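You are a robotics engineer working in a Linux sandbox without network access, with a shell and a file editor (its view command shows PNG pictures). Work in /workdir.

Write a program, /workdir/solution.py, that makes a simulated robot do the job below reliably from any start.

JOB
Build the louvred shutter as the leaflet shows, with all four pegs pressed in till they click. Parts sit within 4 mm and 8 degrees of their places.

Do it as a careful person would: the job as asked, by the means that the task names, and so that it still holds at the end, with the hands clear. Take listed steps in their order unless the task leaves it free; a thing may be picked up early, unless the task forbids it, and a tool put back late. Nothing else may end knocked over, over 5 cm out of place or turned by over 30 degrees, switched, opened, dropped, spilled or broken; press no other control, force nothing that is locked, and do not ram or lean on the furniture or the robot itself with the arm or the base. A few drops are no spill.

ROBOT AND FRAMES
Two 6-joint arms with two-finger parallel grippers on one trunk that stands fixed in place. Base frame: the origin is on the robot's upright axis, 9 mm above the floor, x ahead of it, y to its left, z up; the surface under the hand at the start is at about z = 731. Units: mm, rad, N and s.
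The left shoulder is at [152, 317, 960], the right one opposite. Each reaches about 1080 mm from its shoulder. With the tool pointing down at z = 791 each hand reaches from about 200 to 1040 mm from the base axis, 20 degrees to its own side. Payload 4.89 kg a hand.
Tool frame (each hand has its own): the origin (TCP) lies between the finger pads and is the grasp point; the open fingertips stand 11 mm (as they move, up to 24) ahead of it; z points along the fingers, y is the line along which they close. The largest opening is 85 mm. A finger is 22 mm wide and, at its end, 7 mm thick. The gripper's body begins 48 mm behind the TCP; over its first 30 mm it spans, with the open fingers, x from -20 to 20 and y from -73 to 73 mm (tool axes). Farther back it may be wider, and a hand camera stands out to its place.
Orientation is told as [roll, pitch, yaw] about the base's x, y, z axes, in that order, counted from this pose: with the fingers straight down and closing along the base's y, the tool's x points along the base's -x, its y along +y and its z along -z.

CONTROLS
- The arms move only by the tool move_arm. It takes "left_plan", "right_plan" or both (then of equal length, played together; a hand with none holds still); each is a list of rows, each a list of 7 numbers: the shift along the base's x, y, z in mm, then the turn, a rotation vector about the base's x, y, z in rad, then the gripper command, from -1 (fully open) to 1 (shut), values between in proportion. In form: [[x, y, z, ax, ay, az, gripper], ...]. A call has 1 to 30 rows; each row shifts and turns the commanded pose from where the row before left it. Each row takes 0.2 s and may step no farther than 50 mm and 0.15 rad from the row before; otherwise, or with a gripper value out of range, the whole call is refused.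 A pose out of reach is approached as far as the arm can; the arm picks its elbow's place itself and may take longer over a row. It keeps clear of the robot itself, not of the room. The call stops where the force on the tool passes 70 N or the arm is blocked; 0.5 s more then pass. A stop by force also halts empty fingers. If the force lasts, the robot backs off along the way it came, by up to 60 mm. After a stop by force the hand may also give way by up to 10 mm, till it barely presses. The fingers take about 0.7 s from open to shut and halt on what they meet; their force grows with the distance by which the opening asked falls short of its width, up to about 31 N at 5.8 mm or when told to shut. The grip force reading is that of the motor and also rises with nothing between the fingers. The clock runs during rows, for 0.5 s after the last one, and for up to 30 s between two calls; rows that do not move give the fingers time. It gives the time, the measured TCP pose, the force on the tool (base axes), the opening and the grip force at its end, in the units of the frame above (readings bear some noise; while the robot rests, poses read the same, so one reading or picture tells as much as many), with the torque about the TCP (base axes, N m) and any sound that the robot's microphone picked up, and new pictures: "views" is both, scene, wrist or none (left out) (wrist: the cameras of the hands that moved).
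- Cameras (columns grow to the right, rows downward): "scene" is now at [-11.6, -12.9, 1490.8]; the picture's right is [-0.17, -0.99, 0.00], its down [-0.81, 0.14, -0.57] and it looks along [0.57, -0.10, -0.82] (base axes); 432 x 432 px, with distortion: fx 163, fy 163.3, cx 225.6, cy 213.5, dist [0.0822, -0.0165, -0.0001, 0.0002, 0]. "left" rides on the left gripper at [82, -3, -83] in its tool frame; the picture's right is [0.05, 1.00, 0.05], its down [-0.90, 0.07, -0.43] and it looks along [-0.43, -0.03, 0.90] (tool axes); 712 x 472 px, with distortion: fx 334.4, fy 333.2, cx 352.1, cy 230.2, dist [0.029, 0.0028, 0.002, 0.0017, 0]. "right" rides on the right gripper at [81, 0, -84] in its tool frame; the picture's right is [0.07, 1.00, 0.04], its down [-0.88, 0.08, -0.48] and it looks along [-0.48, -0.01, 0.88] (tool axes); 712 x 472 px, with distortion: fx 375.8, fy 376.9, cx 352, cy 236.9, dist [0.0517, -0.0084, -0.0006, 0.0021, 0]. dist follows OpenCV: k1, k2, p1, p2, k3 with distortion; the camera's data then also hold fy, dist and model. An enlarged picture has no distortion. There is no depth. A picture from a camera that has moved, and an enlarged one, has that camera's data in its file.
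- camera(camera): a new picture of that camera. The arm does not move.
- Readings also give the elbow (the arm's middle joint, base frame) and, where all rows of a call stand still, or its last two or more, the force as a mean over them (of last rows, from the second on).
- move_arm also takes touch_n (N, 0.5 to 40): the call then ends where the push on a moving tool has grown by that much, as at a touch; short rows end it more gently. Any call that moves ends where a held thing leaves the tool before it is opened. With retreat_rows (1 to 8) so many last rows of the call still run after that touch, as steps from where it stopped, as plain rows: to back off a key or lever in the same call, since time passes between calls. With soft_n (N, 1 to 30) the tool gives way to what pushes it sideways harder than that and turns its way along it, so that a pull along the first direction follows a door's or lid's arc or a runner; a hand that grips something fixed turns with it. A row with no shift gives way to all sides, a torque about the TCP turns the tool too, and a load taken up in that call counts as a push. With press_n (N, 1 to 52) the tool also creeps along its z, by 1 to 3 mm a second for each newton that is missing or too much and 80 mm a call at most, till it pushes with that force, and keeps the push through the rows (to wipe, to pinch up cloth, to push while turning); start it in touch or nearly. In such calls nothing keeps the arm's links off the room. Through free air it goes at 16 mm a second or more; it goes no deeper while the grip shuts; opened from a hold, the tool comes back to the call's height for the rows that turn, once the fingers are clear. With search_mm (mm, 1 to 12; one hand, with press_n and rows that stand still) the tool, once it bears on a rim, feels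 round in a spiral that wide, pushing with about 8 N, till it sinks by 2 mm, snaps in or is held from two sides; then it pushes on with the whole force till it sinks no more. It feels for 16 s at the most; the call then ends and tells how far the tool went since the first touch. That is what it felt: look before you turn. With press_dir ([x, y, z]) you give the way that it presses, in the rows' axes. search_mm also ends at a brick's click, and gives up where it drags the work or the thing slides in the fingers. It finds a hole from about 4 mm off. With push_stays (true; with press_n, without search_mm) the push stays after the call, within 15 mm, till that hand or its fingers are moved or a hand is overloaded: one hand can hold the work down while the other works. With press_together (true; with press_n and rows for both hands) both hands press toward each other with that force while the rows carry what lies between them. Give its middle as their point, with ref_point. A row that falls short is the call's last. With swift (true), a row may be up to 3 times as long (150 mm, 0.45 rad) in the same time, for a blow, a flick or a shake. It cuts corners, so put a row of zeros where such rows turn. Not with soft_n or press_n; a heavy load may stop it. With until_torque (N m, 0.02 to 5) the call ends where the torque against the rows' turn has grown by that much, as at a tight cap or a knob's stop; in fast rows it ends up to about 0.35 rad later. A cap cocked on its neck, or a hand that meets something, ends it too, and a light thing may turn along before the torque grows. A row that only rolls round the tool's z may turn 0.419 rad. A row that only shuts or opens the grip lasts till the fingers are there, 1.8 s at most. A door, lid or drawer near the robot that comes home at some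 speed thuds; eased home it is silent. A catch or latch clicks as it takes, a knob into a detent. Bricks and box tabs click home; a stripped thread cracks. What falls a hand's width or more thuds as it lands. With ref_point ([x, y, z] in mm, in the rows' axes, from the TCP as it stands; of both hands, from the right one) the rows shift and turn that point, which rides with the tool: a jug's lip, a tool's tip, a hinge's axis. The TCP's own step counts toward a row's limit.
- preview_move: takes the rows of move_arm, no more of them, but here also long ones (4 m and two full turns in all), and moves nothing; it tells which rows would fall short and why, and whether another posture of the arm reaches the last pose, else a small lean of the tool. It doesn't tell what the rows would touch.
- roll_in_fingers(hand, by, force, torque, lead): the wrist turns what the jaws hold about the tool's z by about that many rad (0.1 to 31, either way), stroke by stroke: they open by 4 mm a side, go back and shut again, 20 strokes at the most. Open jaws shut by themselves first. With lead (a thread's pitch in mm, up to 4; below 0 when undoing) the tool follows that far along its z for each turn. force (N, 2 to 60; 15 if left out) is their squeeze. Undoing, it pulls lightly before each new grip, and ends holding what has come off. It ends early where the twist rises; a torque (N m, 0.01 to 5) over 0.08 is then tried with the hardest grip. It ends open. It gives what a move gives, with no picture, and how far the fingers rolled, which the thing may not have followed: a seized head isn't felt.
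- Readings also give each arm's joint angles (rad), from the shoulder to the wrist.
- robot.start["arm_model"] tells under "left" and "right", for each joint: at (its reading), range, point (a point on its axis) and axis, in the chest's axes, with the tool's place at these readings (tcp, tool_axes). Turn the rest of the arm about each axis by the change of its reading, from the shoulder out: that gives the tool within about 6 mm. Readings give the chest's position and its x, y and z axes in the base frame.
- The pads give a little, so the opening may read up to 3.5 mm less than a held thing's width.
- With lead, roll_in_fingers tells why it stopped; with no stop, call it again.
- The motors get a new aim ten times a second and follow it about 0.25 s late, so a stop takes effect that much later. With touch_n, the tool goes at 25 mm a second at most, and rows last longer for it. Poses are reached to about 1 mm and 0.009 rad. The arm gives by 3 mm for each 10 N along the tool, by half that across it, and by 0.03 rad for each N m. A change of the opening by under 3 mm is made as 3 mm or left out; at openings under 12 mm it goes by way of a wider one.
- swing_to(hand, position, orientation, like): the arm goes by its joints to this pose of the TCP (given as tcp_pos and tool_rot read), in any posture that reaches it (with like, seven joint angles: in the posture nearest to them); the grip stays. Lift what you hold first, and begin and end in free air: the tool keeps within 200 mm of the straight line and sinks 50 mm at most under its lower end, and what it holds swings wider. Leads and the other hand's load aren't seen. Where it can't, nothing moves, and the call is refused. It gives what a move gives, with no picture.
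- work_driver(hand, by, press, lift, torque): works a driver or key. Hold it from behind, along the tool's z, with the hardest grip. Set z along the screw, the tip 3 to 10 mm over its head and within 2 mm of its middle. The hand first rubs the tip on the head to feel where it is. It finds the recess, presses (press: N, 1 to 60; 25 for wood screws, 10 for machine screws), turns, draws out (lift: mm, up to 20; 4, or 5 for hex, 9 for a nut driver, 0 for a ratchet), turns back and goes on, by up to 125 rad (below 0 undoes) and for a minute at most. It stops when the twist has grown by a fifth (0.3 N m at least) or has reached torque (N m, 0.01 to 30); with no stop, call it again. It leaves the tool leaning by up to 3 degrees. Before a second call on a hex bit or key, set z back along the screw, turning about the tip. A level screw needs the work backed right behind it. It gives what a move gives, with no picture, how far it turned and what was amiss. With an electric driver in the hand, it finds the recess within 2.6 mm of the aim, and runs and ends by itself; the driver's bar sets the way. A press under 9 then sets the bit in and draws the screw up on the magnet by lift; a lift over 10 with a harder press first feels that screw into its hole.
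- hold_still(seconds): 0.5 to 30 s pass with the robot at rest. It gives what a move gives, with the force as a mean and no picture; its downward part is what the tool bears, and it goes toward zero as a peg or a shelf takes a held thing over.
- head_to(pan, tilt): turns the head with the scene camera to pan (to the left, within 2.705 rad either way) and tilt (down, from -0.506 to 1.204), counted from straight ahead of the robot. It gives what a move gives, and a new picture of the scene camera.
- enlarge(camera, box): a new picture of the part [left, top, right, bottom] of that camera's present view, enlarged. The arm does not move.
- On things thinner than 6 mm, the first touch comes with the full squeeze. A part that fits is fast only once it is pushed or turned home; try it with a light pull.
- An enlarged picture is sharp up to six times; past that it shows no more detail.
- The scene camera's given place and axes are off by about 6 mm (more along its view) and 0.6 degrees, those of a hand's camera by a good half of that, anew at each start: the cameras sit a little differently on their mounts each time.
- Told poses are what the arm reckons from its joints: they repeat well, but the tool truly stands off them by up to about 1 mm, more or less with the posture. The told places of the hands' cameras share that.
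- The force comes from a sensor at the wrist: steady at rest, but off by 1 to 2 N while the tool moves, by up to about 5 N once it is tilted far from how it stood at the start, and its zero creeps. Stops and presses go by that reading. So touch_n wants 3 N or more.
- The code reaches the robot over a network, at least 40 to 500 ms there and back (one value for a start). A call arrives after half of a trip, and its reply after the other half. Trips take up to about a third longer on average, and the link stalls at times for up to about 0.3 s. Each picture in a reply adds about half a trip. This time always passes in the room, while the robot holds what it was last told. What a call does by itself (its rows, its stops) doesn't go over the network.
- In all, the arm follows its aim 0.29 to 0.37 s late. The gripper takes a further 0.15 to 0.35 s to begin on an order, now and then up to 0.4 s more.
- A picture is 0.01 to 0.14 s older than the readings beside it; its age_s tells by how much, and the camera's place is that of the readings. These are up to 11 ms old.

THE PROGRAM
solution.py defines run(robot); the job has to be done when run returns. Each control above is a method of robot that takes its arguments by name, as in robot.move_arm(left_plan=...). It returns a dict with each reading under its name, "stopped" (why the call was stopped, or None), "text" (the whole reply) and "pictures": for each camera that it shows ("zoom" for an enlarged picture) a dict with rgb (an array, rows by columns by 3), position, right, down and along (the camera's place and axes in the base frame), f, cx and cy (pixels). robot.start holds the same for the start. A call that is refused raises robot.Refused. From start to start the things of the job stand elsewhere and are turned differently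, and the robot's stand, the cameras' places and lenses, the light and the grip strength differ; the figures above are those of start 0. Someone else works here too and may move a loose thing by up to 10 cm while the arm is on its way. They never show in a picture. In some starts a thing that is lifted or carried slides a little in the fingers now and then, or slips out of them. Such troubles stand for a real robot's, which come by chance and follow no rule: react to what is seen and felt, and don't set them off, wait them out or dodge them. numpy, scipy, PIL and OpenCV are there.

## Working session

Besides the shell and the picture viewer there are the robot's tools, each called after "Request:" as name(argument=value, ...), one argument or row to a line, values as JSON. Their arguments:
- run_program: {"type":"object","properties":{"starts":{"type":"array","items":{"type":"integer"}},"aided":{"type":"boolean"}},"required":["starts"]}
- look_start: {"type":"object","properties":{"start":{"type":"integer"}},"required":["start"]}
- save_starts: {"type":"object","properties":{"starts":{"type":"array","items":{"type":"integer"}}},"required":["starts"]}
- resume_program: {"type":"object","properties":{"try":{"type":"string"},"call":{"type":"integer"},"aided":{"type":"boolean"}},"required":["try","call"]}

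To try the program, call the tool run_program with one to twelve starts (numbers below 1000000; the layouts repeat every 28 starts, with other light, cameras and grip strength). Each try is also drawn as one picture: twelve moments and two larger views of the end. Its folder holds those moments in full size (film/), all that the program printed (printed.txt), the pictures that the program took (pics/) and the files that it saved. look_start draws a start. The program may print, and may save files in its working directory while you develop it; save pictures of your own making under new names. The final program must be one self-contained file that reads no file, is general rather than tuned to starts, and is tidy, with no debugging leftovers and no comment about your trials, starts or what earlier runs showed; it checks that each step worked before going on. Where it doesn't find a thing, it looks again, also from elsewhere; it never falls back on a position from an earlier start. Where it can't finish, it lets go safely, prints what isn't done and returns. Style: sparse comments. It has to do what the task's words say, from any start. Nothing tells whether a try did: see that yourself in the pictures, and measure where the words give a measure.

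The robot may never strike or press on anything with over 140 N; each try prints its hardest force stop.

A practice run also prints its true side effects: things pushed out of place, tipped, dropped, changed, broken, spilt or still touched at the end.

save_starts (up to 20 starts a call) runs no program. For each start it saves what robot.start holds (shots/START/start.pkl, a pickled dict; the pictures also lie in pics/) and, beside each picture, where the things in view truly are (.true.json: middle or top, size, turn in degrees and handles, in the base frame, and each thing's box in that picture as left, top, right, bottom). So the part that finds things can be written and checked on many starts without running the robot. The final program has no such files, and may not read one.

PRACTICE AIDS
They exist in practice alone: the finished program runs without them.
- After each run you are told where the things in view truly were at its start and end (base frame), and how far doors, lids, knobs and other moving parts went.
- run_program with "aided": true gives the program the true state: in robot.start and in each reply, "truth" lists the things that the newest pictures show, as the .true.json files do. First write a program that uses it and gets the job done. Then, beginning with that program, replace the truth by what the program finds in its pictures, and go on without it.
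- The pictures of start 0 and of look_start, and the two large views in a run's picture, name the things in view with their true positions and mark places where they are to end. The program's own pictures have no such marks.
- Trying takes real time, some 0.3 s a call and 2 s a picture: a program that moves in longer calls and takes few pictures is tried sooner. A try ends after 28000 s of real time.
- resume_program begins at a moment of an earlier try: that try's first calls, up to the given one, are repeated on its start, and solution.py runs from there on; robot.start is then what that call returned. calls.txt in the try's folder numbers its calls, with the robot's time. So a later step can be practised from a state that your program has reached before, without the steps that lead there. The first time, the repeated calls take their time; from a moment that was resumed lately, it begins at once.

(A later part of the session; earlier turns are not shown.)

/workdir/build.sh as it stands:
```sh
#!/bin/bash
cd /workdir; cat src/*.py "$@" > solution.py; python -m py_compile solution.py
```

```bash
cd /workdir && grep -v "fit fit_frame" runs/044_start2074/log.txt | cut -c1-180 | head -90; grep -c "heard: snap" runs/044_start2074/log.txt;  grep "haul\|DONE\|SETBACK" runs/044_start2074/log.txt
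```

```text
[37 734s r661] survey [842.2 -66.  734. ] r[ -0.    0.  -98.3] loose ['ST', 'ST'] ['LEAFLET', 'TRAY']
[39 745s r668] fixtures ['LEAFLET', 'TRAY'] [array([ 2.5, -2. ,  4.8,  4.4, -4.8,  0.6]), array([-0.9, -1.5,  2.7, -2.5, -1.7, -2.7])] [  1.8   0.6   8.4   3.    6.9 -10.8]
[48 764s r686]   fit find_strips STRIP 0.98 d [ 13.2 -22.6 -16. ] r[-0.9 -1.3  1.4] true [-0.6 -0.2 -0.3]
[48 764s r688]   fit check_tray KNOB 0.96 d [ 0.8 -0.3 -0.2] r[0. 0. 0.] 
[48 764s r688]   fit check_tray KNOB 0.13 d [-0.4 -2.8 -0.2] r[0.1 0.  0. ] 
[48 764s r688]   fit check_tray KNOB 0.29 d [ 1.4 -0.6 -0.2] r[0. 0. 0.] 
[48 764s r688]   fit check_tray KNOB 0.22 d [ 0.3 -2.5 -0.4] r[0. 0. 0.] 
[48 764s r688]   fit check_tray KNOB 0.19 d [-1.3 -2.  -0.3] r[ 0.  0. -0.] 
[48 764s r688]   fit check_tray KNOB 0.16 d [-0.6  0.2 -0. ] r[-0. -0.  0.] 
[48 764s r688]   fit check_tray KNOB 0.30 d [ 3.  -1.2 -0.7] r[0.  0.1 0. ] 
[48 764s r688]   fit check_tray KNOB 0.13 d [0.7 2.7 0.5] r[-0.  0.  0.] 
[48 764s r688]   fit check_tray KNOB 0.23 d [ 1.4 -0.9 -0.2] r[ 0. -0.  0.] 
[48 764s r688]   fit check_tray KNOB 0.16 d [ 0.8 -0.  -0.2] r[-0.  0.  0.] 
[48 764s r688] find STRIP missing 0 [1031  216  740]
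[48 764s r689] drag False to [1031.   215.6  740.3]
[53 784s r703] feel left [-0.4 -0.1  0.7] F[0.1 0.2 0.1]
[54 785s r706] jaws left 0 -> 30.0 at [833.4 305.2 778.1] tilt 0 cam [-0.3 -1.  -0. ]
[55 788s r713] feel left [0.9 0.8 0. ] F[ 1.2 -0.5 -0.1]
[56 790s r715] jaws left 42 -> 42.4 at [796.5 322.3 778.1] tilt 0 cam [-0.3 -1.  -0. ]
[57 792s r717] haul TRAY [-35.8  17.9   0. ] -> [-36.7  17.1   0. ]
[57 792s r717] SETBACK plan_pick no strip can be gripped
[63 806s r728]   fit sitting LAID_STRIP 0.39 d [-4.  -1.4  0. ] r[-0.   0.  -0.8] 
[72 828s r748]   fit find_strips STRIP 0.98 d [ 13.3 -22.5 -15.5] r[-0.3 -1.1  1.4] true [-0.7 -0.2 -0.8]
[72 828s r750]   fit check_tray KNOB 0.97 d [ 0.6  0.3 -0.1] r[-0.  0. -0.] 
[72 828s r750]   fit check_tray KNOB 0.18 d [-0.9 -1.5 -0.2] r[ 0. -0.  0.] 
[72 828s r750]   fit check_tray KNOB 0.28 d [ 1.9 -0.6 -0.3] r[0. 0. 0.] 
[72 828s r750]   fit check_tray KNOB 0.22 d [-1.6  0.3 -0.1] r[ 0. -0.  0.] 
[72 828s r750]   fit check_tray KNOB 0.16 d [-0.5 -2.1 -0.3] r[0. 0. 0.] 
[72 828s r750]   fit check_tray KNOB 0.21 d [-0.7 -2.9 -0.4] r[ 0. -0.  0.] 
[72 828s r750]   fit check_tray KNOB 0.05 d [-1.1  2.   0.4] r[-0. -0. -0.] 
[72 828s r750]   fit check_tray KNOB 0.18 d [-1.7 -2.5 -0.3] r[ 0. -0.  0.] 
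[72 828s r750]   fit check_tray KNOB 0.10 d [-1.   0.3 -0.1] r[ 0. -0.  0.] 
[72 828s r750]   fit check_tray KNOB 0.14 d [1.2 2.8 0.5] r[-0.  0. -0.] 
[72 828s r750] find STRIP missing 0 [1031  216  741]
[72 828s r751] drag False to [1031.   215.7  740.8]
[77 847s r765] feel left [ 0.1 -0.3  0.3] F[-0.4 -0.3 -0.1]
[78 849s r769] jaws left 0 -> 30.0 at [796.2 322.2 778.8] tilt 0 cam [-0.3 -1.   0. ]
[79 852s r776] feel left [ 0.2 -0.   0. ] F[ 0.6 -1.4  0.3]
[80 854s r779] jaws left 42 -> 42.4 at [760.1 339.9 778.7] tilt 0 cam [-0.3 -1.   0. ]
[81 856s r781] haul TRAY [-35.9  17.6   0. ] -> [-72.8  34.7   0. ]
[81 856s r781] SETBACK plan_pick no strip can be gripped
[87 870s r794]   fit sitting LAID_STRIP 0.37 d [-4.1 -4.6  0.2] r[-0.  -0.1  0.8] 
[97 896s r819]   fit find_strips STRIP 0.98 d [ 13.4 -22.3 -15.9] r[-0.4 -1.2  1.4] true [-0.7 -0.4 -0.5]
[97 896s r820]   fit check_tray KNOB 0.30 d [-0.9  1.2  0.2] r[ 0. -0.  0.] 
[97 896s r820]   fit check_tray KNOB 0.25 d [ 1.2 -0.9 -0.3] r[0. 0. 0.] 
[97 896s r820]   fit check_tray KNOB 0.22 d [-0.3  2.3 -0.1] r[-0.1 -0.  -0. ] 
[97 896s r820]   fit check_tray KNOB 0.17 d [0.7 1.3 0. ] r[-0. -0. -0.] 
[97 896s r820]   fit check_tray KNOB 0.14 d [ 0.2  0.5 -0. ] r[ 0. -0.  0.] 
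[97 896s r820]   fit check_tray KNOB 0.20 d [-0.5 -1.5 -0. ] r[ 0. -0. -0.] 
[97 896s r820]   fit check_tray KNOB 0.15 d [ 1.1  0.2 -0.1] r[ 0. -0. -0.] 
[97 896s r820]   fit check_tray KNOB 0.18 d [-1.4 -1.3 -0. ] r[-0. -0. -0.] 
[97 896s r820]   fit check_tray KNOB 0.16 d [0.1 0.6 0. ] r[-0.  0. -0.] 
[97 896s r820]   fit check_tray KNOB 0.16 d [0.5 2.3 0.4] r[-0.  0. -0.] 
[97 896s r820] find STRIP missing 0 [1031  216  740]
[99 908s r830]   ! left stopped in row 12 (left hand): touch  F [-0.3, -0.1, 1.8] op 0.0
[99 908s r830] feel left [  0.1   0.3 -14.4] F[-0.3 -0.1  1.8]
[100 913s r838] play PRESS [938.6 203.1 772.1] F[ 1.5 -1.   5.2] op 0.0 {'stopped': None}
[100 913s r838] drag True to [960.  240.4 740.5]
[100 913s r838] SETBACK plan_pick no strip can be gripped
[105 923s r847]   fit sitting LAID_STRIP 0.47 d [-4.1 -2.  -0.1] r[ 0.   0.1 -1.1] 
[114 946s r867]   fit find_strips STRIP 0.96 d [ 11.6 -19.7 -14.9] r[-0.2 -1.2  1.2] true [-0.2  0.4 -0. ]
[114 946s r869]   fit check_tray KNOB 0.92 d [-4.2  1.9  0.9] r[-0.  -0.1  0. ] 
[114 946s r869]   fit check_tray KNOB 0.91 d [ 1.1 -0.8 -0.4] r[ 0.  0. -0.] 
[114 946s r869]   fit check_tray KNOB 0.12 d [ 0.3 -1.  -0.1] r[ 0.  0. -0.] 
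[114 946s r869]   fit check_tray KNOB 0.29 d [ 3.  -1.  -0.6] r[0. 0. 0.] 
[114 946s r869]   fit check_tray KNOB 0.33 d [ 2.2 -2.9 -0.5] r[0.1 0.  0. ] 
[114 946s r869]   fit check_tray KNOB 0.23 d [-2.9  1.1  0.1] r[-0. -0. -0.] 
[114 946s r869]   fit check_tray KNOB 0.34 d [-0.8  0.3  0.1] r[-0.  0. -0.] 
[114 946s r869]   fit check_tray KNOB 0.19 d [0.2 1.4 0.1] r[-0. -0.  0.] 
[114 946s r869]   fit check_tray KNOB 0.08 d [ 1.5 -0.1  0.4] r[0. 0. 0.] 
[114 946s r869]   fit check_tray KNOB 0.25 d [ 2.  -1.4 -0.5] r[-0.  0.  0.] 
[114 946s r869] find STRIP missing 0 [958 242 740]
[114 946s r869] plan_pick left [958.4 242.1 740. ] grasp 112 [36.5  0.  24. ] w40 tilt 20 cam [-0.3 -0.9 -0.3]
[120 961s r880] feel left [ 0.3 -0.1 -0.1] F[-0.6 -0.8  1.9]
[121 963s r883] jaws left 0 -> 40.0 at [946.7 207.4 764.6] tilt 20 cam [-0.3 -0.9 -0.3]
[123 965s r887]   fit check_hold STRIP 0.90 d [-0.3 -0.1 -0.1] r[ 0.1 -0.1 -0.1] true [ 0.3  0.5 -0.2]
[123 965s r889] plan_handover [780. 250. 824.] r[ 0.6  5.3 96.1] (np.int64(3), np.int64(148))
[128 983s r909]   fit measure_hold STRIP 0.68 d [-11.7  -0.7 -10.8] r[ 0.5 17.4 -0.7] true [-0.7  0.4  0.8]
[130 990s r916] feel left [-0.4  0.4 -0.4] F[-0.9 -2.2  2.8]
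[131 992s r918] jaws right 0 -> 40.0 at [786.8 205.3 849.3] tilt 37 cam [ 0.  -0.8 -0.6]
[132 994s r920] jaws left 50 -> 50.0 at [777.5 287.5 846.4] tilt 23 cam [-0.1  0.9 -0.4]
[134 996s r923]   fit check_hold STRIP 0.92 d [0.9 0.4 0.2] r[-0.1 -0.   0.1] true [-0.8  1.4 -0.5]
[137 1006s r934]   fit check_hold STRIP 0.60 d [ 0.1 -0.6  0.2] r[-0.2  0.  -0.1] true [-0.6  0.2 -0.5]
[139 1010s r940] feel left [-0.6 -0.4 -0.3] F[-1.7 -2.4  3.5] load [-3.  93.8 52.3]
[140 1011s r943] feel left [ 0.3 -0.   0.3] F[-2.2 -2.5  2.3] load [ 1.6 92.8 51.9]
[141 1013s r946] feel left [ 0.3  1.1 -0.4] F[-1.1 -2.3  2.7] load [ 2.  93.1 49. ]
[142 1014s r949] feel left [0.4 0.4 0.2] F[-2.  -2.9  2.6] load [ 0.9 94.9 48.3]
[143 1016s r952] jaws right 47 -> 46.8 at [ 931.  -124.5  806. ] tilt 40 cam [-0.1 -0.8 -0.6]
[146 1022s r957]   fit sitting LAID_STRIP 0.99 d [-0.4  0.1  0.1] r[ 0.  -0.   0.2] 
[146 1022s r957] fill DONE 10
4
[57 792s r717] haul TRAY [-35.8  17.9   0. ] -> [-36.7  17.1   0. ]
[57 792s r717] SETBACK plan_pick no strip can be gripped
[81 856s r781] haul TRAY [-35.9  17.6   0. ] -> [-72.8  34.7   0. ]
[81 856s r781] SETBACK plan_pick no strip can be gripped
[100 913s r838] SETBACK plan_pick no strip can be gripped
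[146 1022s r957] fill DONE 10
[206 1168s r1142] fill DONE 11
[236 1243s r1249] fill DONE 12
[267 1320s r1359] fill DONE 13
[279 1350s r1386] SETBACK grip the fingers met something
[329 1475s r1554] fill DONE 14
[341 1514s r1595] haul TRAY [ 72.8 -34.7  -0. ] -> [ 0.2 -1.5  0. ]
```

```bash
cd /workdir && ./build.sh && rm -rf src_v11 && cp -r src src_v11 && cp solution.py final_v11.py && tail -5 solution.py
```

```text
            print(f"Not done: {len(job.open_seats(kind))} of the {len(kind.seats)} {kind.name}s.")
    try:
        job.persist(job.withdraw)
    except GiveUp as reason:
        print(f"The hands are not clear: {reason}.")
```

Request:
run_program(
  starts=[2075,2076,2077,2078,2079,2080,2081,2082,2083,2084,2093,2102],
)

```text
start 2075: the program ran to its end; ended at 931 s after 433 calls; force stops 0; side effects: none; picture: runs/045_start2075/film.png
truly, at the start (base frame, mm): white shutter frame middle [734.0, 147.0, 769.0], turned -79.0 degrees; teal slat middle [686.0, -151.0, 776.0], turned -176.0 degrees; teal slat middle [721.0, -149.0, 776.0], turned -176.0 degrees; teal slat middle [757.0, -146.0, 776.0], turned -176.0 degrees; teal slat middle [793.0, -144.0, 776.0], turned -176.0 degrees; teal slat middle [829.0, -142.0, 776.0], turned -176.0 degrees; teal slat middle [865.0, -140.0, 776.0], turned -176.0 degrees; teal slat middle [901.0, -137.0, 776.0], turned -176.0 degrees; teal slat middle [937.0, -135.0, 776.0], turned -176.0 degrees; white cover strip middle [777.0, 487.0, 770.0], turned 84.0 degrees; white cover strip middle [706.0, 478.0, 770.0], turned 81.0 degrees; wooden peg middle [837.0, -271.0, 754.0], turned 146.0 degrees; wooden peg middle [652.0, 531.0, 778.0], turned 174.0 degrees; wooden peg middle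 [646.0, 471.0, 778.0], turned -82.0 degrees; wooden peg middle [983.0, -148.0, 754.0], turned -113.0 degrees; peg board middle [704.0, 495.0, 764.0], turned 174.0 degrees
truly, at the end (base frame, mm): white shutter frame middle [734.0, 149.0, 769.0], turned -79.0 degrees; teal slat middle [714.0, 253.0, 769.0], turned 101.0 degrees; teal slat middle [725.0, 194.0, 769.0], turned 101.0 degrees; teal slat middle [748.0, 76.0, 769.0], turned 101.0 degrees; teal slat middle [731.0, 164.0, 769.0], turned 101.0 degrees; teal slat middle [737.0, 135.0, 769.0], turned 101.0 degrees; teal slat middle [742.0, 105.0, 769.0], turned 101.0 degrees; teal slat middle [754.0, 47.0, 769.0], turned 101.0 degrees; teal slat middle [720.0, 223.0, 769.0], turned 101.0 degrees; white cover strip middle [828.0, 168.0, 794.0], turned -79.0 degrees; white cover strip middle [639.0, 130.0, 794.0], turned 101.0 degrees; wooden peg middle [659.0, 32.0, 796.0], turned -94.0 degrees; wooden peg middle [809.0, 266.0, 796.0], turned 66.0 degrees; wooden peg middle [620.0, 229.0, 796.0], turned -130.0 degrees; wooden peg middle [848.0, 69.0, 796.0], turned -157.0 degrees; folded red t-shirt middle [605.0, 893.0, 778.0], turned -80.0 degrees

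start 2076: the program ran to its end; ended at 989 s after 438 calls; force stops 0; side effects: none; picture: runs/045_start2076/film.png
truly, at the start (base frame, mm): white shutter frame middle [764.0, -314.0, 764.0], turned -109.0 degrees; teal slat middle [863.0, 145.0, 771.0], turned 72.0 degrees; teal slat middle [852.0, 111.0, 771.0], turned 72.0 degrees; teal slat middle [841.0, 77.0, 771.0], turned 72.0 degrees; teal slat middle [830.0, 42.0, 771.0], turned 72.0 degrees; teal slat middle [819.0, 8.0, 771.0], turned 72.0 degrees; teal slat middle [808.0, -26.0, 771.0], turned 72.0 degrees; teal slat middle [797.0, -61.0, 771.0], turned 72.0 degrees; teal slat middle [787.0, -95.0, 771.0], turned 72.0 degrees; white cover strip middle [700.0, -524.0, 765.0], turned -26.0 degrees; white cover strip middle [652.0, -589.0, 765.0], turned 162.0 degrees; wooden peg middle [566.0, -370.0, 749.0], turned 154.0 degrees; wooden peg middle [609.0, -646.0, 772.0], turned 59.0 degrees; wooden peg middle [670.0, -653.0, 773.0], turned 80.0 degrees; wooden peg middle [560.0, -420.0, 749.0], turned -108.0 degrees; slat board middle [825.0, 25.0, 753.0], turned -108.0 degrees
truly, at the end (base frame, mm): white shutter frame middle [764.0, -314.0, 764.0], turned -110.0 degrees; teal slat middle [730.0, -412.0, 764.0], turned 70.0 degrees; teal slat middle [799.0, -214.0, 764.0], turned 70.0 degrees; teal slat middle [760.0, -327.0, 764.0], turned 70.0 degrees; teal slat middle [770.0, -299.0, 764.0], turned 70.0 degrees; teal slat middle [790.0, -243.0, 764.0], turned 70.0 degrees; teal slat middle [740.0, -384.0, 764.0], turned -110.0 degrees; teal slat middle [779.0, -271.0, 764.0], turned -110.0 degrees; teal slat middle [749.0, -355.0, 764.0], turned -110.0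 degrees; white cover strip middle [855.0, -346.0, 789.0], turned 70.0 degrees; white cover strip middle [673.0, -282.0, 789.0], turned -110.0 degrees; wooden peg middle [821.0, -440.0, 792.0], turned 24.0 degrees; folded red t-shirt middle [893.0, 443.0, 773.0], turned -103.0 degrees; folded red t-shirt middle [902.0, 433.0, 751.0], turned -106.0 degrees; peg board middle [667.0, -591.0, 760.0], turned -116.0 degrees
Setback: the frame does not show where it was.

start 2077: the program ran to its end; ended at 921 s after 430 calls; force stops 0; side effects: none; picture: runs/045_start2077/film.png
truly, at the start (base frame, mm): white shutter frame middle [794.0, -71.0, 770.0], turned -86.0 degrees; teal slat middle [781.0, 405.0, 777.0], turned 81.0 degrees; teal slat middle [775.0, 369.0, 777.0], turned 81.0 degrees; teal slat middle [769.0, 334.0, 777.0], turned 81.0 degrees; teal slat middle [763.0, 298.0, 777.0], turned 81.0 degrees; teal slat middle [758.0, 263.0, 777.0], turned 81.0 degrees; teal slat middle [752.0, 227.0, 777.0], turned 81.0 degrees; teal slat middle [746.0, 192.0, 777.0], turned 81.0 degrees; teal slat middle [740.0, 156.0, 777.0], turned 81.0 degrees; white cover strip middle [709.0, -273.0, 771.0], turned 166.0 degrees; white cover strip middle [750.0, -363.0, 771.0], turned 179.0 degrees; wooden peg middle [631.0, -438.0, 765.0], turned -56.0 degrees; wooden peg middle [732.0, -410.0, 778.0], turned -72.0 degrees; wooden peg middle [792.0, -407.0, 778.0], turned 126.0 degrees; wooden peg middle [800.0, -481.0, 755.0], turned 121.0 degrees; peg board middle [759.0, -354.0, 765.0], turned -87.0 degrees
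truly, at the end (base frame, mm): white shutter frame middle [798.0, -69.0, 770.0], turned -86.0 degrees; teal slat middle [797.0, -53.0, 769.0], turned 94.0 degrees; teal slat middle [790.0, 37.0, 769.0], turned 94.0 degrees; teal slat middle [793.0, 7.0, 769.0], turned 94.0 degrees; teal slat middle [800.0, -83.0, 769.0], turned 94.0 degrees; teal slat middle [794.0, -23.0, 769.0], turned 94.0 degrees; teal slat middle [805.0, -173.0, 769.0], turned 94.0 degrees; teal slat middle [802.0, -113.0, 769.0], turned 94.0 degrees; teal slat middle [803.0, -143.0, 769.0], turned 94.0 degrees; white cover strip middle [702.0, -75.0, 795.0], turned 94.0 degrees; white cover strip middle [895.0, -62.0, 795.0], turned -86.0 degrees; wooden peg middle [901.0, -161.0, 796.0], turned -169.0 degrees; wooden peg middle [695.0, 24.0, 796.0], turned -30.0 degrees; wooden peg middle [710.0, -175.0, 796.0], turned 70.0 degrees; wooden peg middle [887.0, 38.0, 796.0], turned -146.0 degrees; folded red t-shirt middle [741.0, 688.0, 778.0], turned -89.0 degrees

start 2078: the program ran to its end; ended at 1070 s after 508 calls; force stops 0; side effects: none; picture: runs/045_start2078/film.png
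truly, at the start (base frame, mm): white shutter frame middle [807.0, -14.0, 757.0], turned -72.0 degrees; teal slat middle [725.0, 445.0, 764.0], turned 109.0 degrees; teal slat middle [736.0, 411.0, 764.0], turned 109.0 degrees; teal slat middle [748.0, 377.0, 764.0], turned 109.0 degrees; teal slat middle [760.0, 343.0, 764.0], turned 109.0 degrees; teal slat middle [771.0, 309.0, 764.0], turned 109.0 degrees; teal slat middle [783.0, 275.0, 764.0], turned 109.0 degrees; teal slat middle [795.0, 241.0, 764.0], turned 109.0 degrees; teal slat middle [806.0, 207.0, 764.0], turned 109.0 degrees; white cover strip middle [851.0, -261.0, 758.0], turned -157.0 degrees; white cover strip middle [864.0, -324.0, 758.0], turned -159.0 degrees; wooden peg middle [761.0, -429.0, 745.0], turned -165.0 degrees; wooden peg middle [878.0, -392.0, 765.0], turned 115.0 degrees; wooden peg middle [941.0, -393.0, 764.0], turned 1.0 degrees; wooden peg middle [999.0, -28.0, 742.0], turned -139.0 degrees; peg board middle [889.0, -331.0, 752.0], turned -71.0 degrees
truly, at the end (base frame, mm): white shutter frame middle [808.0, -12.0, 757.0], turned -73.0 degrees; teal slat middle [804.0, 3.0, 756.0], turned 107.0 degrees; teal slat middle [777.0, 89.0, 756.0], turned -73.0 degrees; teal slat middle [785.0, 60.0, 756.0], turned 107.0 degrees; teal slat middle [794.0, 31.0, 756.0], turned 107.0 degrees; teal slat middle [839.0, -112.0, 756.0], turned 107.0 degrees; teal slat middle [813.0, -26.0, 756.0], turned 107.0 degrees; teal slat middle [821.0, -55.0, 756.0], turned 107.0 degrees; teal slat middle [830.0, -83.0, 756.0], turned 107.0 degrees; white cover strip middle [901.0, 17.0, 782.0], turned -73.0 degrees; white cover strip middle [717.0, -41.0, 782.0], turned -73.0 degrees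; wooden peg middle [930.0, -79.0, 783.0], turned -159.0 degrees; wooden peg middle [746.0, -136.0, 783.0], turned 148.0 degrees; wooden peg middle [687.0, 55.0, 783.0], turned 35.0 degrees; wooden peg middle [870.0, 112.0, 783.0], turned -134.0 degrees; folded red t-shirt middle [664.0, 719.0, 765.0], turned -79.0 degrees
Setback: a part slipped from the fingers.
Setback: a part slipped from the fingers.

start 2079: the program ran to its end; ended at 1251 s after 525 calls; force stops 0; side effects: none; picture: runs/045_start2079/film.png
truly, at the start (base frame, mm): white shutter frame middle [830.0, -34.0, 772.0], turned -169.0 degrees; teal slat middle [742.0, 445.0, 779.0], turned 100.0 degrees; teal slat middle [748.0, 409.0, 779.0], turned 100.0 degrees; teal slat middle [755.0, 374.0, 779.0], turned 100.0 degrees; teal slat middle [761.0, 338.0, 779.0], turned 100.0 degrees; teal slat middle [768.0, 303.0, 779.0], turned 100.0 degrees; teal slat middle [764.0, 265.0, 779.0], turned 100.0 degrees; teal slat middle [781.0, 232.0, 779.0], turned 100.0 degrees; teal slat middle [787.0, 197.0, 779.0], turned 100.0 degrees; white cover strip middle [874.0, -245.0, 773.0], turned -159.0 degrees; white cover strip middle [890.0, -327.0, 773.0], turned 17.0 degrees; wooden peg middle [799.0, -499.0, 757.0], turned -174.0 degrees; wooden peg middle [907.0, -386.0, 780.0], turned -10.0 degrees; wooden peg middle [961.0, -362.0, 780.0], turned -49.0 degrees; wooden peg middle [739.0, -227.0, 757.0], turned -87.0 degrees; slat board middle [765.0, 321.0, 761.0], turned -80.0 degrees
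truly, at the end (base frame, mm): white shutter frame middle [832.0, -33.0, 772.0], turned -169.0 degrees; teal slat middle [876.0, -24.0, 771.0], turned 11.0 degrees; teal slat middle [847.0, -30.0, 771.0], turned 11.0 degrees; teal slat middle [906.0, -20.0, 771.0], turned 11.0 degrees; teal slat middle [729.0, -52.0, 771.0], turned 11.0 degrees; teal slat middle [818.0, -36.0, 771.0], turned 11.0 degrees; teal slat middle [936.0, -14.0, 771.0], turned 11.0 degrees; teal slat middle [788.0, -42.0, 771.0], turned 11.0 degrees; teal slat middle [758.0, -46.0, 771.0], turned 11.0 degrees; white cover strip middle [849.0, -128.0, 797.0], turned -169.0 degrees; white cover strip middle [814.0, 61.0, 797.0], turned 10.0 degrees; wooden peg middle [912.0, 80.0, 798.0], turned 122.0 degrees; wooden peg middle [751.0, -146.0, 798.0], turned -24.0 degrees; wooden peg middle [947.0, -109.0, 799.0], turned -30.0 degrees; folded red t-shirt middle [627.0, 697.0, 780.0], turned -75.0 degrees; folded red t-shirt middle [639.0, 692.0, 759.0], turned -78.0 degrees
Setback: the slat does not sit in its place.
Setback: a part slipped from the fingers.
Setback: the frame does not show where it was.
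Setback: the grip missed.

start 2080: the program ran to its end; ended at 1336 s after 649 calls; force stops 0; side effects: none; picture: runs/045_start2080/film.png
truly, at the start (base frame, mm): white shutter frame middle [765.0, -219.0, 768.0], turned -92.0 degrees; teal slat middle [846.0, 248.0, 775.0], turned 86.0 degrees; teal slat middle [844.0, 212.0, 775.0], turned 86.0 degrees; teal slat middle [842.0, 176.0, 775.0], turned 86.0 degrees; teal slat middle [839.0, 140.0, 775.0], turned 86.0 degrees; teal slat middle [837.0, 105.0, 775.0], turned 86.0 degrees; teal slat middle [835.0, 69.0, 775.0], turned 86.0 degrees; teal slat middle [832.0, 33.0, 775.0], turned 86.0 degrees; teal slat middle [830.0, -3.0, 775.0], turned 86.0 degrees; white cover strip middle [761.0, -446.0, 769.0], turned -11.0 degrees; white cover strip middle [722.0, -518.0, 769.0], turned 177.0 degrees; wooden peg middle [545.0, -568.0, 753.0], turned -5.0 degrees; wooden peg middle [704.0, -601.0, 776.0], turned -116.0 degrees; peg board middle [743.0, -530.0, 763.0], turned -96.0 degrees
truly, at the end (base frame, mm): white shutter frame middle [766.0, -218.0, 768.0], turned -92.0 degrees; teal slat middle [770.0, -112.0, 767.0], turned 88.0 degrees; teal slat middle [761.0, -322.0, 767.0], turned 88.0 degrees; teal slat middle [768.0, -142.0, 767.0], turned 88.0 degrees; teal slat middle [765.0, -232.0, 767.0], turned 88.0 degrees; teal slat middle [768.0, -172.0, 767.0], turned 88.0 degrees; teal slat middle [762.0, -292.0, 767.0], turned 88.0 degrees; teal slat middle [763.0, -262.0, 767.0], turned 88.0 degrees; teal slat middle [766.0, -202.0, 767.0], turned 88.0 degrees; white cover strip middle [669.0, -214.0, 793.0], turned 88.0 degrees; white cover strip middle [862.0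, -221.0, 793.0], turned -92.0 degrees; wooden peg middle [858.0, -321.0, 794.0], turned -86.0 degrees; wooden peg middle [866.0, -122.0, 794.0], turned 130.0 degrees; folded red t-shirt middle [848.0, 534.0, 776.0], turned -97.0 degrees; folded red t-shirt middle [858.0, 525.0, 755.0], turned -99.0 degrees; peg board middle [743.0, -530.0, 763.0], turned -96.0 degrees
Setback: no free way for the arm.
Setback: no free way for the arm.
Setback: no free way for the arm.
Setback: the arm fell short.
Setback: no free way for the arm.
Setback: no free way for the arm.
Setback: no free way for the arm.
Setback: no free way for the arm.

start 2081: the program ran to its end; ended at 878 s after 427 calls; force stops 0; side effects: none; picture: runs/045_start2081/film.png
truly, at the start (base frame, mm): white shutter frame middle [888.0, -63.0, 754.0], turned -104.0 degrees; teal slat middle [967.0, 401.0, 761.0], turned 71.0 degrees; teal slat middle [955.0, 367.0, 761.0], turned 71.0 degrees; teal slat middle [944.0, 333.0, 761.0], turned 71.0 degrees; teal slat middle [932.0, 299.0, 761.0], turned 71.0 degrees; teal slat middle [920.0, 265.0, 761.0], turned 71.0 degrees; teal slat middle [908.0, 231.0, 761.0], turned 71.0 degrees; teal slat middle [897.0, 197.0, 761.0], turned 71.0 degrees; teal slat middle [885.0, 163.0, 761.0], turned 71.0 degrees; white cover strip middle [836.0, -267.0, 755.0], turned 165.0 degrees; white cover strip middle [810.0, -336.0, 755.0], turned 164.0 degrees; wooden peg middle [803.0, -476.0, 739.0], turned 119.0 degrees; wooden peg middle [660.0, -354.0, 739.0], turned 55.0 degrees; slat board middle [926.0, 282.0, 743.0], turned -109.0 degrees; peg board middle [822.0, -347.0, 749.0], turned -101.0 degrees
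truly, at the end (base frame, mm): white shutter frame middle [885.0, -63.0, 754.0], turned -105.0 degrees; teal slat middle [867.0, -135.0, 754.0], turned 75.0 degrees; teal slat middle [859.0, -164.0, 754.0], turned 75.0 degrees; teal slat middle [874.0, -106.0, 754.0], turned 75.0 degrees; teal slat middle [897.0, -19.0, 754.0], turned 75.0 degrees; teal slat middle [881.0, -77.0, 754.0], turned 75.0 degrees; teal slat middle [889.0, -48.0, 754.0], turned 75.0 degrees; teal slat middle [912.0, 39.0, 754.0], turned 75.0 degrees; teal slat middle [904.0, 10.0, 754.0], turned 75.0 degrees; white cover strip middle [978.0, -88.0, 779.0], turned -105.0 degrees; white cover strip middle [793.0, -39.0, 779.0], turned -105.0 degrees; wooden peg middle [818.0, 58.0, 781.0], turned -22.0 degrees; wooden peg middle [953.0, -184.0, 781.0], turned -170.0 degrees; folded red t-shirt middle [976.0, 691.0, 763.0], turned -100.0 degrees; folded red t-shirt middle [986.0, 681.0, 741.0], turned -102.0 degrees

start 2082: the program ran to its end; ended at 982 s after 481 calls; force stops 0; side effects: none; picture: runs/045_start2082/film.png
truly, at the start (base frame, mm): white shutter frame middle [812.0, -49.0, 766.0], turned -84.0 degrees; teal slat middle [823.0, 414.0, 773.0], turned 90.0 degrees; teal slat middle [823.0, 378.0, 773.0], turned 90.0 degrees; teal slat middle [824.0, 342.0, 773.0], turned 90.0 degrees; teal slat middle [824.0, 306.0, 773.0], turned 90.0 degrees; teal slat middle [824.0, 270.0, 773.0], turned 90.0 degrees; teal slat middle [825.0, 234.0, 773.0], turned 90.0 degrees; teal slat middle [825.0, 198.0, 773.0], turned 90.0 degrees; teal slat middle [825.0, 162.0, 773.0], turned 90.0 degrees; white cover strip middle [855.0, -277.0, 767.0],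 turned 6.0 degrees; white cover strip middle [855.0, -347.0, 767.0], turned -176.0 degrees; wooden peg middle [835.0, -471.0, 751.0], turned 159.0 degrees; wooden peg middle [838.0, -409.0, 775.0], turned -23.0 degrees; wooden peg middle [898.0, -402.0, 775.0], turned -2.0 degrees; wooden peg middle [992.0, -489.0, 751.0], turned -163.0 degrees; peg board middle [863.0, -351.0, 761.0], turned -84.0 degrees
truly, at the end (base frame, mm): white shutter frame middle [812.0, -49.0, 766.0], turned -84.0 degrees; teal slat middle [814.0, -63.0, 766.0], turned 96.0 degrees; teal slat middle [802.0, 56.0, 766.0], turned 96.0 degrees; teal slat middle [808.0, -4.0, 766.0], turned 96.0 degrees; teal slat middle [805.0, 26.0, 766.0], turned 96.0 degrees; teal slat middle [811.0, -33.0, 766.0], turned 96.0 degrees; teal slat middle [823.0, -153.0, 766.0], turned 96.0 degrees; teal slat middle [820.0, -123.0, 766.0], turned 96.0 degrees; teal slat middle [817.0, -93.0, 766.0], turned 96.0 degrees; white cover strip middle [908.0, -39.0, 791.0], turned 96.0 degrees; white cover strip middle [717.0, -59.0, 791.0], turned -84.0 degrees; wooden peg middle [918.0, -138.0, 794.0], turned -125.0 degrees; wooden peg middle [727.0, -159.0, 793.0], turned -47.0 degrees; wooden peg middle [706.0, 40.0, 793.0], turned 20.0 degrees; wooden peg middle [897.0, 61.0, 793.0], turned 151.0 degrees; folded red t-shirt middle [751.0, 689.0, 775.0], turned -85.0 degrees
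Setback: the grip missed.

start 2083: the program ran to its end; ended at 1272 s after 554 calls; force stops 0; side effects: none; picture: runs/045_start2083/film.png
truly, at the start (base frame, mm): white shutter frame middle [741.0, 91.0, 769.0], turned 94.0 degrees; teal slat middle [655.0, 554.0, 776.0], turned 117.0 degrees; teal slat middle [671.0, 522.0, 776.0], turned 117.0 degrees; teal slat middle [688.0, 490.0, 776.0], turned 117.0 degrees; teal slat middle [704.0, 458.0, 776.0], turned 117.0 degrees; teal slat middle [721.0, 426.0, 776.0], turned 117.0 degrees; teal slat middle [737.0, 394.0, 776.0], turned 117.0 degrees; teal slat middle [754.0, 362.0, 776.0], turned 117.0 degrees; teal slat middle [770.0, 329.0, 776.0], turned 117.0 degrees; white cover strip middle [831.0, -111.0, 770.0], turned -168.0 degrees; white cover strip middle [840.0, -191.0, 770.0], turned 6.0 degrees; wooden peg middle [726.0, -341.0, 754.0], turned -174.0 degrees; wooden peg middle [814.0, -256.0, 778.0], turned -125.0 degrees; wooden peg middle [874.0, -252.0, 778.0], turned -92.0 degrees; wooden peg middle [995.0, -228.0, 758.0], turned -12.0 degrees; peg board middle [840.0, -199.0, 764.0], turned -86.0 degrees
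truly, at the end (base frame, mm): white shutter frame middle [740.0, 92.0, 769.0], turned 94.0 degrees; teal slat middle [743.0, 46.0, 769.0], turned 94.0 degrees; teal slat middle [741.0, 76.0, 769.0], turned 94.0 degrees; teal slat middle [744.0, 16.0, 769.0], turned 94.0 degrees; teal slat middle [737.0, 136.0, 769.0], turned 94.0 degrees; teal slat middle [733.0, 196.0, 769.0], turned 94.0 degrees; teal slat middle [735.0, 166.0, 769.0], turned 94.0 degrees; teal slat middle [738.0, 106.0, 769.0], turned 94.0 degrees; teal slat middle [746.0, -14.0, 769.0], turned 94.0 degrees; white cover strip middle [836.0, 97.0, 794.0], turned 94.0 degrees; white cover strip middle [643.0, 85.0, 794.0], turned 94.0 degrees; wooden peg middle [842.0, -2.0, 796.0], turned -132.0 degrees; wooden peg middle [651.0, -14.0, 796.0], turned -106.0 degrees; wooden peg middle [638.0, 185.0, 796.0], turned -45.0 degrees; wooden peg middle [829.0, 197.0, 796.0], turned -120.0 degrees; folded red t-shirt middle [606.0, 828.0, 778.0], turned -79.0 degrees

start 2084: the program ran to its end; ended at 838 s after 426 calls; force stops 0; side effects: none; picture: runs/045_start2084/film.png
truly, at the start (base frame, mm): white shutter frame middle [833.0, -25.0, 760.0], turned -105.0 degrees; teal slat middle [910.0, 417.0, 767.0], turned 73.0 degrees; teal slat middle [900.0, 382.0, 767.0], turned 73.0 degrees; teal slat middle [890.0, 348.0, 767.0], turned 73.0 degrees; teal slat middle [879.0, 313.0, 767.0], turned 73.0 degrees; teal slat middle [869.0, 279.0, 767.0], turned 73.0 degrees; teal slat middle [858.0, 244.0, 767.0], turned 73.0 degrees; teal slat middle [848.0, 210.0, 767.0], turned 73.0 degrees; teal slat middle [838.0, 175.0, 767.0], turned 73.0 degrees; white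 cover strip middle [805.0, -251.0, 761.0], turned 175.0 degrees; white cover strip middle [798.0, -325.0, 761.0], turned 171.0 degrees; wooden peg middle [702.0, -450.0, 745.0], turned 116.0 degrees; wooden peg middle [764.0, -377.0, 768.0], turned -34.0 degrees; wooden peg middle [824.0, -382.0, 768.0], turned -147.0 degrees; wooden peg middle [635.0, -237.0, 745.0], turned 135.0 degrees; slat board middle [874.0, 296.0, 749.0], turned -107.0 degrees
truly, at the end (base frame, mm): white shutter frame middle [833.0, -25.0, 760.0], turned -105.0 degrees; teal slat middle [813.0, -96.0, 759.0], turned 75.0 degrees; teal slat middle [805.0, -125.0, 759.0], turned 75.0 degrees; teal slat middle [821.0, -68.0, 759.0], turned 75.0 degrees; teal slat middle [829.0, -38.0, 759.0], turned 75.0 degrees; teal slat middle [837.0, -10.0, 759.0], turned 75.0 degrees; teal slat middle [854.0, 48.0, 759.0], turned 75.0 degrees; teal slat middle [845.0, 19.0, 759.0], turned 75.0 degrees; teal slat middle [861.0, 77.0, 759.0], turned 75.0 degrees; white cover strip middle [926.0, -50.0, 785.0], turned -105.0 degrees; white cover strip middle [740.0, 1.0, 785.0], turned -105.0 degrees; wooden peg middle [899.0, -146.0, 786.0], turned -168.0 degrees; wooden peg middle [714.0, -96.0, 786.0], turned -3.0 degrees; wooden peg middle [766.0, 97.0, 786.0], turned -118.0 degrees; wooden peg middle [952.0, 46.0, 786.0], turned -151.0 degrees; folded red t-shirt middle [903.0, 719.0, 768.0], turned -97.0 degrees
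Setback: the part does not show in the fingers.

start 2093: the program ran to its end; ended at 954 s after 449 calls; force stops 0; side effects: none; picture: runs/045_start2093/film.png
truly, at the start (base frame, mm): white shutter frame middle [870.0, -9.0, 758.0], turned -82.0 degrees; teal slat middle [770.0, 437.0, 765.0], turned 91.0 degrees; teal slat middle [771.0, 401.0, 765.0], turned 91.0 degrees; teal slat middle [771.0, 365.0, 765.0], turned 91.0 degrees; teal slat middle [772.0, 329.0, 765.0], turned 91.0 degrees; teal slat middle [773.0, 293.0, 765.0], turned 91.0 degrees; teal slat middle [774.0, 257.0, 765.0], turned 91.0 degrees; teal slat middle [775.0, 221.0, 765.0], turned 91.0 degrees; teal slat middle [776.0, 185.0, 765.0], turned 91.0 degrees; white cover strip middle [906.0, -231.0, 759.0], turned 6.0 degrees; white cover strip middle [962.0, -294.0, 759.0], turned 4.0 degrees; wooden peg middle [891.0, -363.0, 766.0], turned 13.0 degrees; wooden peg middle [940.0, -377.0, 766.0], turned -155.0 degrees; wooden peg middle [999.0, -445.0, 743.0], turned -143.0 degrees; folded red t-shirt middle [673.0, 703.0, 766.0], turned -79.0 degrees; folded red t-shirt middle [685.0, 697.0, 745.0], turned -81.0 degrees
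truly, at the end (base frame, mm): white shutter frame middle [870.0, -9.0, 758.0], turned -82.0 degrees; teal slat middle [867.0, 7.0, 757.0], turned 98.0 degrees; teal slat middle [863.0, 37.0, 757.0], turned 98.0 degrees; teal slat middle [855.0, 96.0, 757.0], turned 98.0 degrees; teal slat middle [860.0, 66.0, 757.0], turned 98.0 degrees; teal slat middle [884.0, -112.0, 757.0], turned 98.0 degrees; teal slat middle [872.0, -23.0, 757.0], turned 98.0 degrees; teal slat middle [879.0, -82.0, 757.0], turned 98.0 degrees; teal slat middle [875.0, -53.0, 757.0], turned 98.0 degrees; white cover strip middle [774.0, -22.0, 783.0], turned 98.0 degrees; white cover strip middle [965.0, 5.0, 783.0], turned 98.0 degrees; wooden peg middle [979.0, -95.0, 785.0], turned -163.0 degrees; wooden peg middle [788.0, -121.0, 784.0], turned 20.0 degrees; wooden peg middle [951.0, 103.0, 784.0], turned -154.0 degrees; folded red t-shirt middle [673.0, 703.0, 766.0], turned -79.0 degrees; folded red t-shirt middle [685.0, 697.0, 745.0], turned -81.0 degrees

start 2102: the program ran to its end; ended at 1467 s after 568 calls; force stops 0; side effects: none; picture: runs/045_start2102/film.png
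truly, at the start (base frame, mm): white shutter frame middle [844.0, -66.0, 759.0], turned -99.0 degrees; teal slat middle [694.0, -328.0, 766.0], turned 166.0 degrees; teal slat middle [729.0, -337.0, 766.0], turned 166.0 degrees; teal slat middle [764.0, -346.0, 766.0], turned 166.0 degrees; teal slat middle [799.0, -355.0, 766.0], turned 166.0 degrees; teal slat middle [834.0, -364.0, 766.0], turned 166.0 degrees; teal slat middle [868.0, -373.0, 766.0], turned 166.0 degrees; teal slat middle [903.0, -382.0, 766.0], turned 166.0 degrees; teal slat middle [938.0, -391.0, 766.0], turned 166.0 degrees; white cover strip middle [1001.0, 226.0, 760.0], turned 72.0 degrees; white cover strip middle [930.0, 269.0, 760.0], turned 74.0 degrees; wooden peg middle [837.0, 319.0, 754.0], turned 153.0 degrees; wooden peg middle [878.0, 316.0, 767.0], turned 144.0 degrees; wooden peg middle [861.0, 259.0, 767.0], turned 30.0 degrees; wooden peg middle [765.0, -447.0, 754.0], turned -142.0 degrees; slat board middle [816.0, -360.0, 748.0], turned -14.0 degrees
truly, at the end (base frame, mm): white shutter frame middle [844.0, -66.0, 759.0], turned -99.0 degrees; teal slat middle [850.0, -21.0, 758.0], turned 81.0 degrees; teal slat middle [841.0, -80.0, 758.0], turned 81.0 degrees; teal slat middle [833.0, -139.0, 758.0], turned 81.0 degrees; teal slat middle [828.0, -169.0, 758.0], turned 81.0 degrees; teal slat middle [837.0, -110.0, 758.0], turned 81.0 degrees; teal slat middle [845.0, -50.0, 758.0], turned 81.0 degrees; teal slat middle [860.0, 39.0, 758.0], turned 81.0 degrees; teal slat middle [855.0, 9.0, 758.0], turned 81.0 degrees; white cover strip middle [939.0, -80.0, 784.0], turned 81.0 degrees; white cover strip middle [749.0, -52.0, 784.0], turned -98.0 degrees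; wooden peg middle [954.0, 19.0, 786.0], turned 11.0 degrees; wooden peg middle [924.0, -179.0, 786.0], turned -165.0 degrees; folded red t-shirt middle [911.0, 701.0, 767.0], turned -95.0 degrees; folded red t-shirt middle [921.0, 693.0, 746.0], turned -98.0 degrees
Setback: a part slipped from the fingers.
Setback: no strip can be gripped.
Setback: no strip can be gripped.
Setback: no strip can be gripped.
Setback: no strip can be gripped.
```

```bash
cd /workdir; ls runs/045_start2080/film; python - <<'E'
import cv2,glob
for f in sorted(glob.glob('runs/045_start2080/film/*'))[-3:]: print(f,cv2.imread(f).shape)
print(cv2.imread('runs/045_start2080/film.png').shape)
E
cat dev/sk.py dev/cp.py
```

```text
00_0s.png
01_42s.png
02_82s.png
03_142s.png
04_203s.png
05_296s.png
06_464s.png
07_638s.png
08_831s.png
09_972s.png
10_1157s.png
11_1336s.png
runs/045_start2080/film/09_972s.png (400, 640, 3)
runs/045_start2080/film/10_1157s.png (400, 640, 3)
runs/045_start2080/film/11_1336s.png (400, 640, 3)
(1000, 1280, 3)
# sk.py run_start... : compact skeleton of a plain run (digits = number of moves in a row)
import sys,itertools
for r in sys.argv[1:]:
    L=[l.split() for l in open('runs/'+r.replace('_','_start')+'/calls.txt')]; s=''; last=0
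    for k,g in itertools.groupby(L,key=lambda l:l[3]):
        g=list(g); n=int(g[0][0])
        if n//50>last: last=n//50; s+=f' [{n}]'
        s+=(str(len(g)) if len(g)>1 else '') if k=='move_arm' else k[0]*len(g)
    print(r,s)
# cp.py out.png run_start cols scale call...   : the program's own pictures by call number
import sys,glob,cv2,numpy as np
out,r,cols,sc=sys.argv[1],'runs/'+sys.argv[2].replace('_','_start'),int(sys.argv[3]),float(sys.argv[4])
calls=[int(l.split()[0]) for l in open(r+'/calls.txt') if l.split()[3] in('camera','enlarge','head_to')]
pics=sorted(glob.glob(r+'/pics/*.png'),key=lambda p:int(p.split('/')[-1].split('_')[0]))
pics=pics[len(pics)-len(calls):]
m=dict(zip(calls,pics)); T=[]
for c in [min(m,key=lambda k:abs(k-int(a)-0.1)) for a in sys.argv[5:]]:
    im=cv2.resize(cv2.imread(m[c]),(int(712*sc),int(472*sc)),interpolation=cv2.INTER_AREA)
    cv2.putText(im,str(c),(4,16),0,0.55,(0,255,255),2); T.append(im)
while len(T)%cols: T.append(0*T[0])
cv2.imwrite(out,np.vstack([np.hstack(T[i:i+cols]) for i in range(0,len(T),cols)]))
```

View /workdir/runs/045_start2080/film.png

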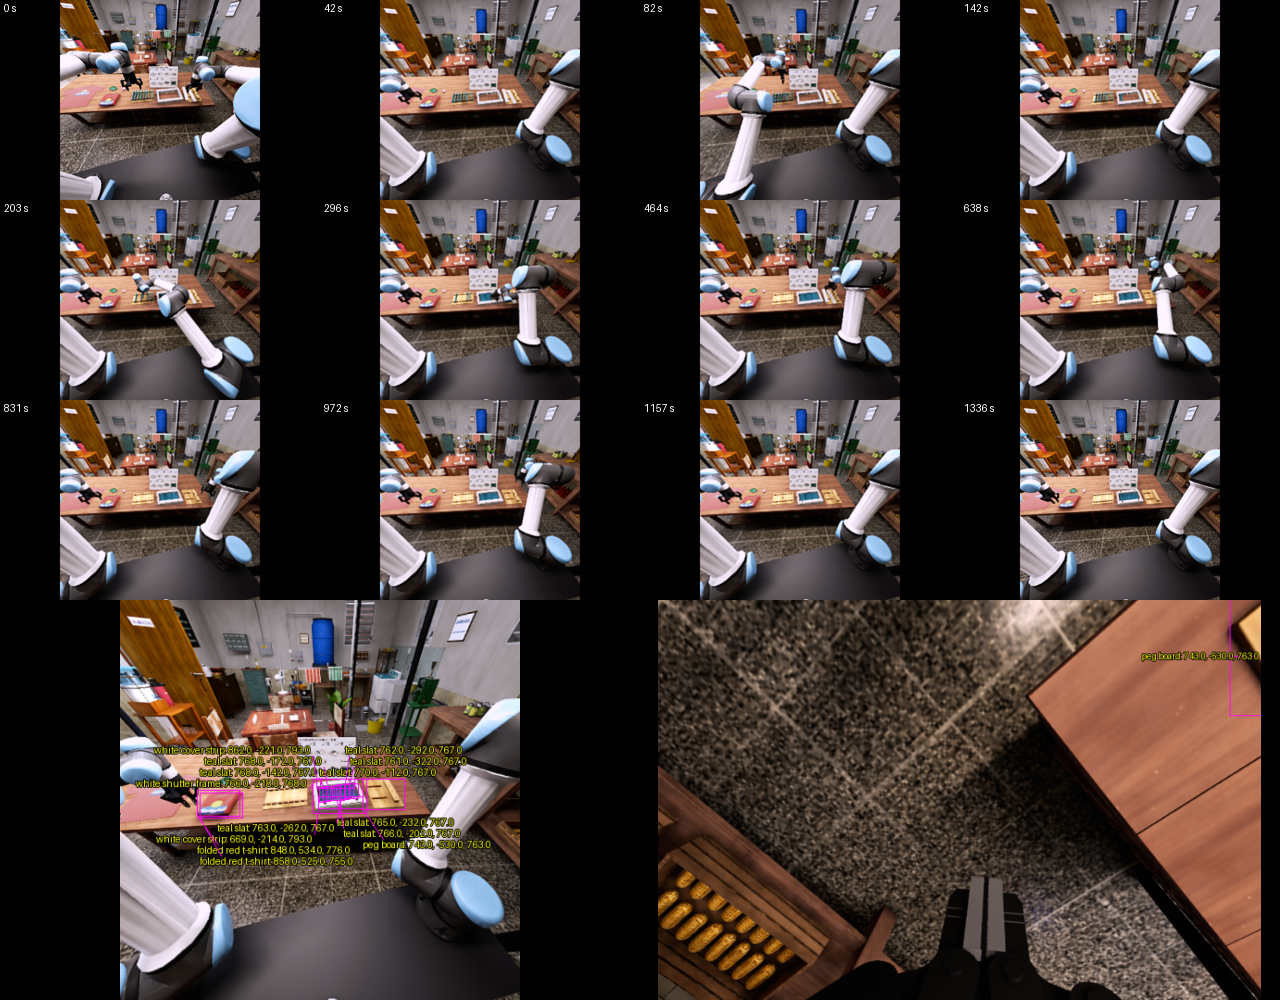

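```bash
cd /workdir && cat > dev/last.py <<'E'
# last.py out.png run starts... : the last whole-frame view and the last peg close-up of each try
import sys,glob,cv2,numpy as np
T=[]
for s in sys.argv[3:]:
    pics=sorted(glob.glob(f'runs/{sys.argv[2]}_start{s}/pics/*.png'),key=lambda p:int(p.split('/')[-1].split('_')[0]))
    f=[p for p in pics if 'zoom' not in p][-1]
    im=cv2.resize(cv2.imread(f),(534,354),interpolation=cv2.INTER_AREA); cv2.putText(im,s,(4,20),0,0.7,(0,255,255),2); T.append(im)
while len(T)%3: T.append(0*T[0])
cv2.imwrite(sys.argv[1],np.vstack([np.hstack(T[i:i+3]) for i in range(0,len(T),3)]))
E
python dev/last.py v/a.png 045 2076 2079 2080 2081 2093 2102; python dev/sk.py 045_2080 045_2079 045_2102
```

```text
045_2080 h2eeeee2ccccc2ccccceeeeeeeeeccc4 [51]cc5c3c3cc4cc5c3ccc4cc5 [103]c3ccc4cc5c3ccc4cc5c3c [150]cc4cc5c3ccc4c3c5c3ccc4 [202]cc5c3cceeeecccccc4cc8c [250]cc4cc8ccceeeeeccecceee [300]eeeeccecceeeeeeeccecceeee [350]eeeeeeeee2ccecceeeeeeeccecc [400]eeeeeeeeeeeccecceeeeeeeeeee3 [451]cce2cceeeeeeeccecceeeeeee [500]eeeeeeeee4ec3ece7ce6cee11 [559]ee4e2ece8ce6cee4e [600]ece7ce7cee4eece7ce6
045_2079 h2eeeee2ccccc2ccccceeeeeeeeeccc4 [51]cc5c3ccc4cc5c4ccc4cc5 [102]c3ccc4cc5c3ccc4cc5c3c [150]cceeeecc2cc4cc5c3c2cc5cceeee [202]cccc4cc5c3ccc4cc5c3cc [250]c4cc5c3c2ceeeecccccc4cc8 [304]ccc4cc8ccceeeeeeeeee4 [353]eeccee2c2ece7ce7c2ee6c [400]cecceeeeeeeee6ee5e2cece7 [454]ce8cee4eece7ce6cee [500]4eece7ce7
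045_2102 h2eeeee2ccccc2ccccceeeeeeeeeccc4 [51]cc5c3c2cc4cc2c5c3ccc4cc [100]5c3ccc4cc5c3ccc4cc5c3 [151]ccc4cc5c3ccc4cc2c5c3cc [200]c4cc2c5c3c2ceeeecccc2cc4c2c [250]9ccc6cceeeecc5cceeeecc [300]c10cceeeeccc10cceeeecc5 [352]cceeeecc2cc4c3cc5c2c8cc [400]ceeee3eeeeeeeee2ee4eece8c [450]e7cee4eece7ce7cee4e [500]ece7ce7cee4ee3ece7ce9 [557]c2c8
```

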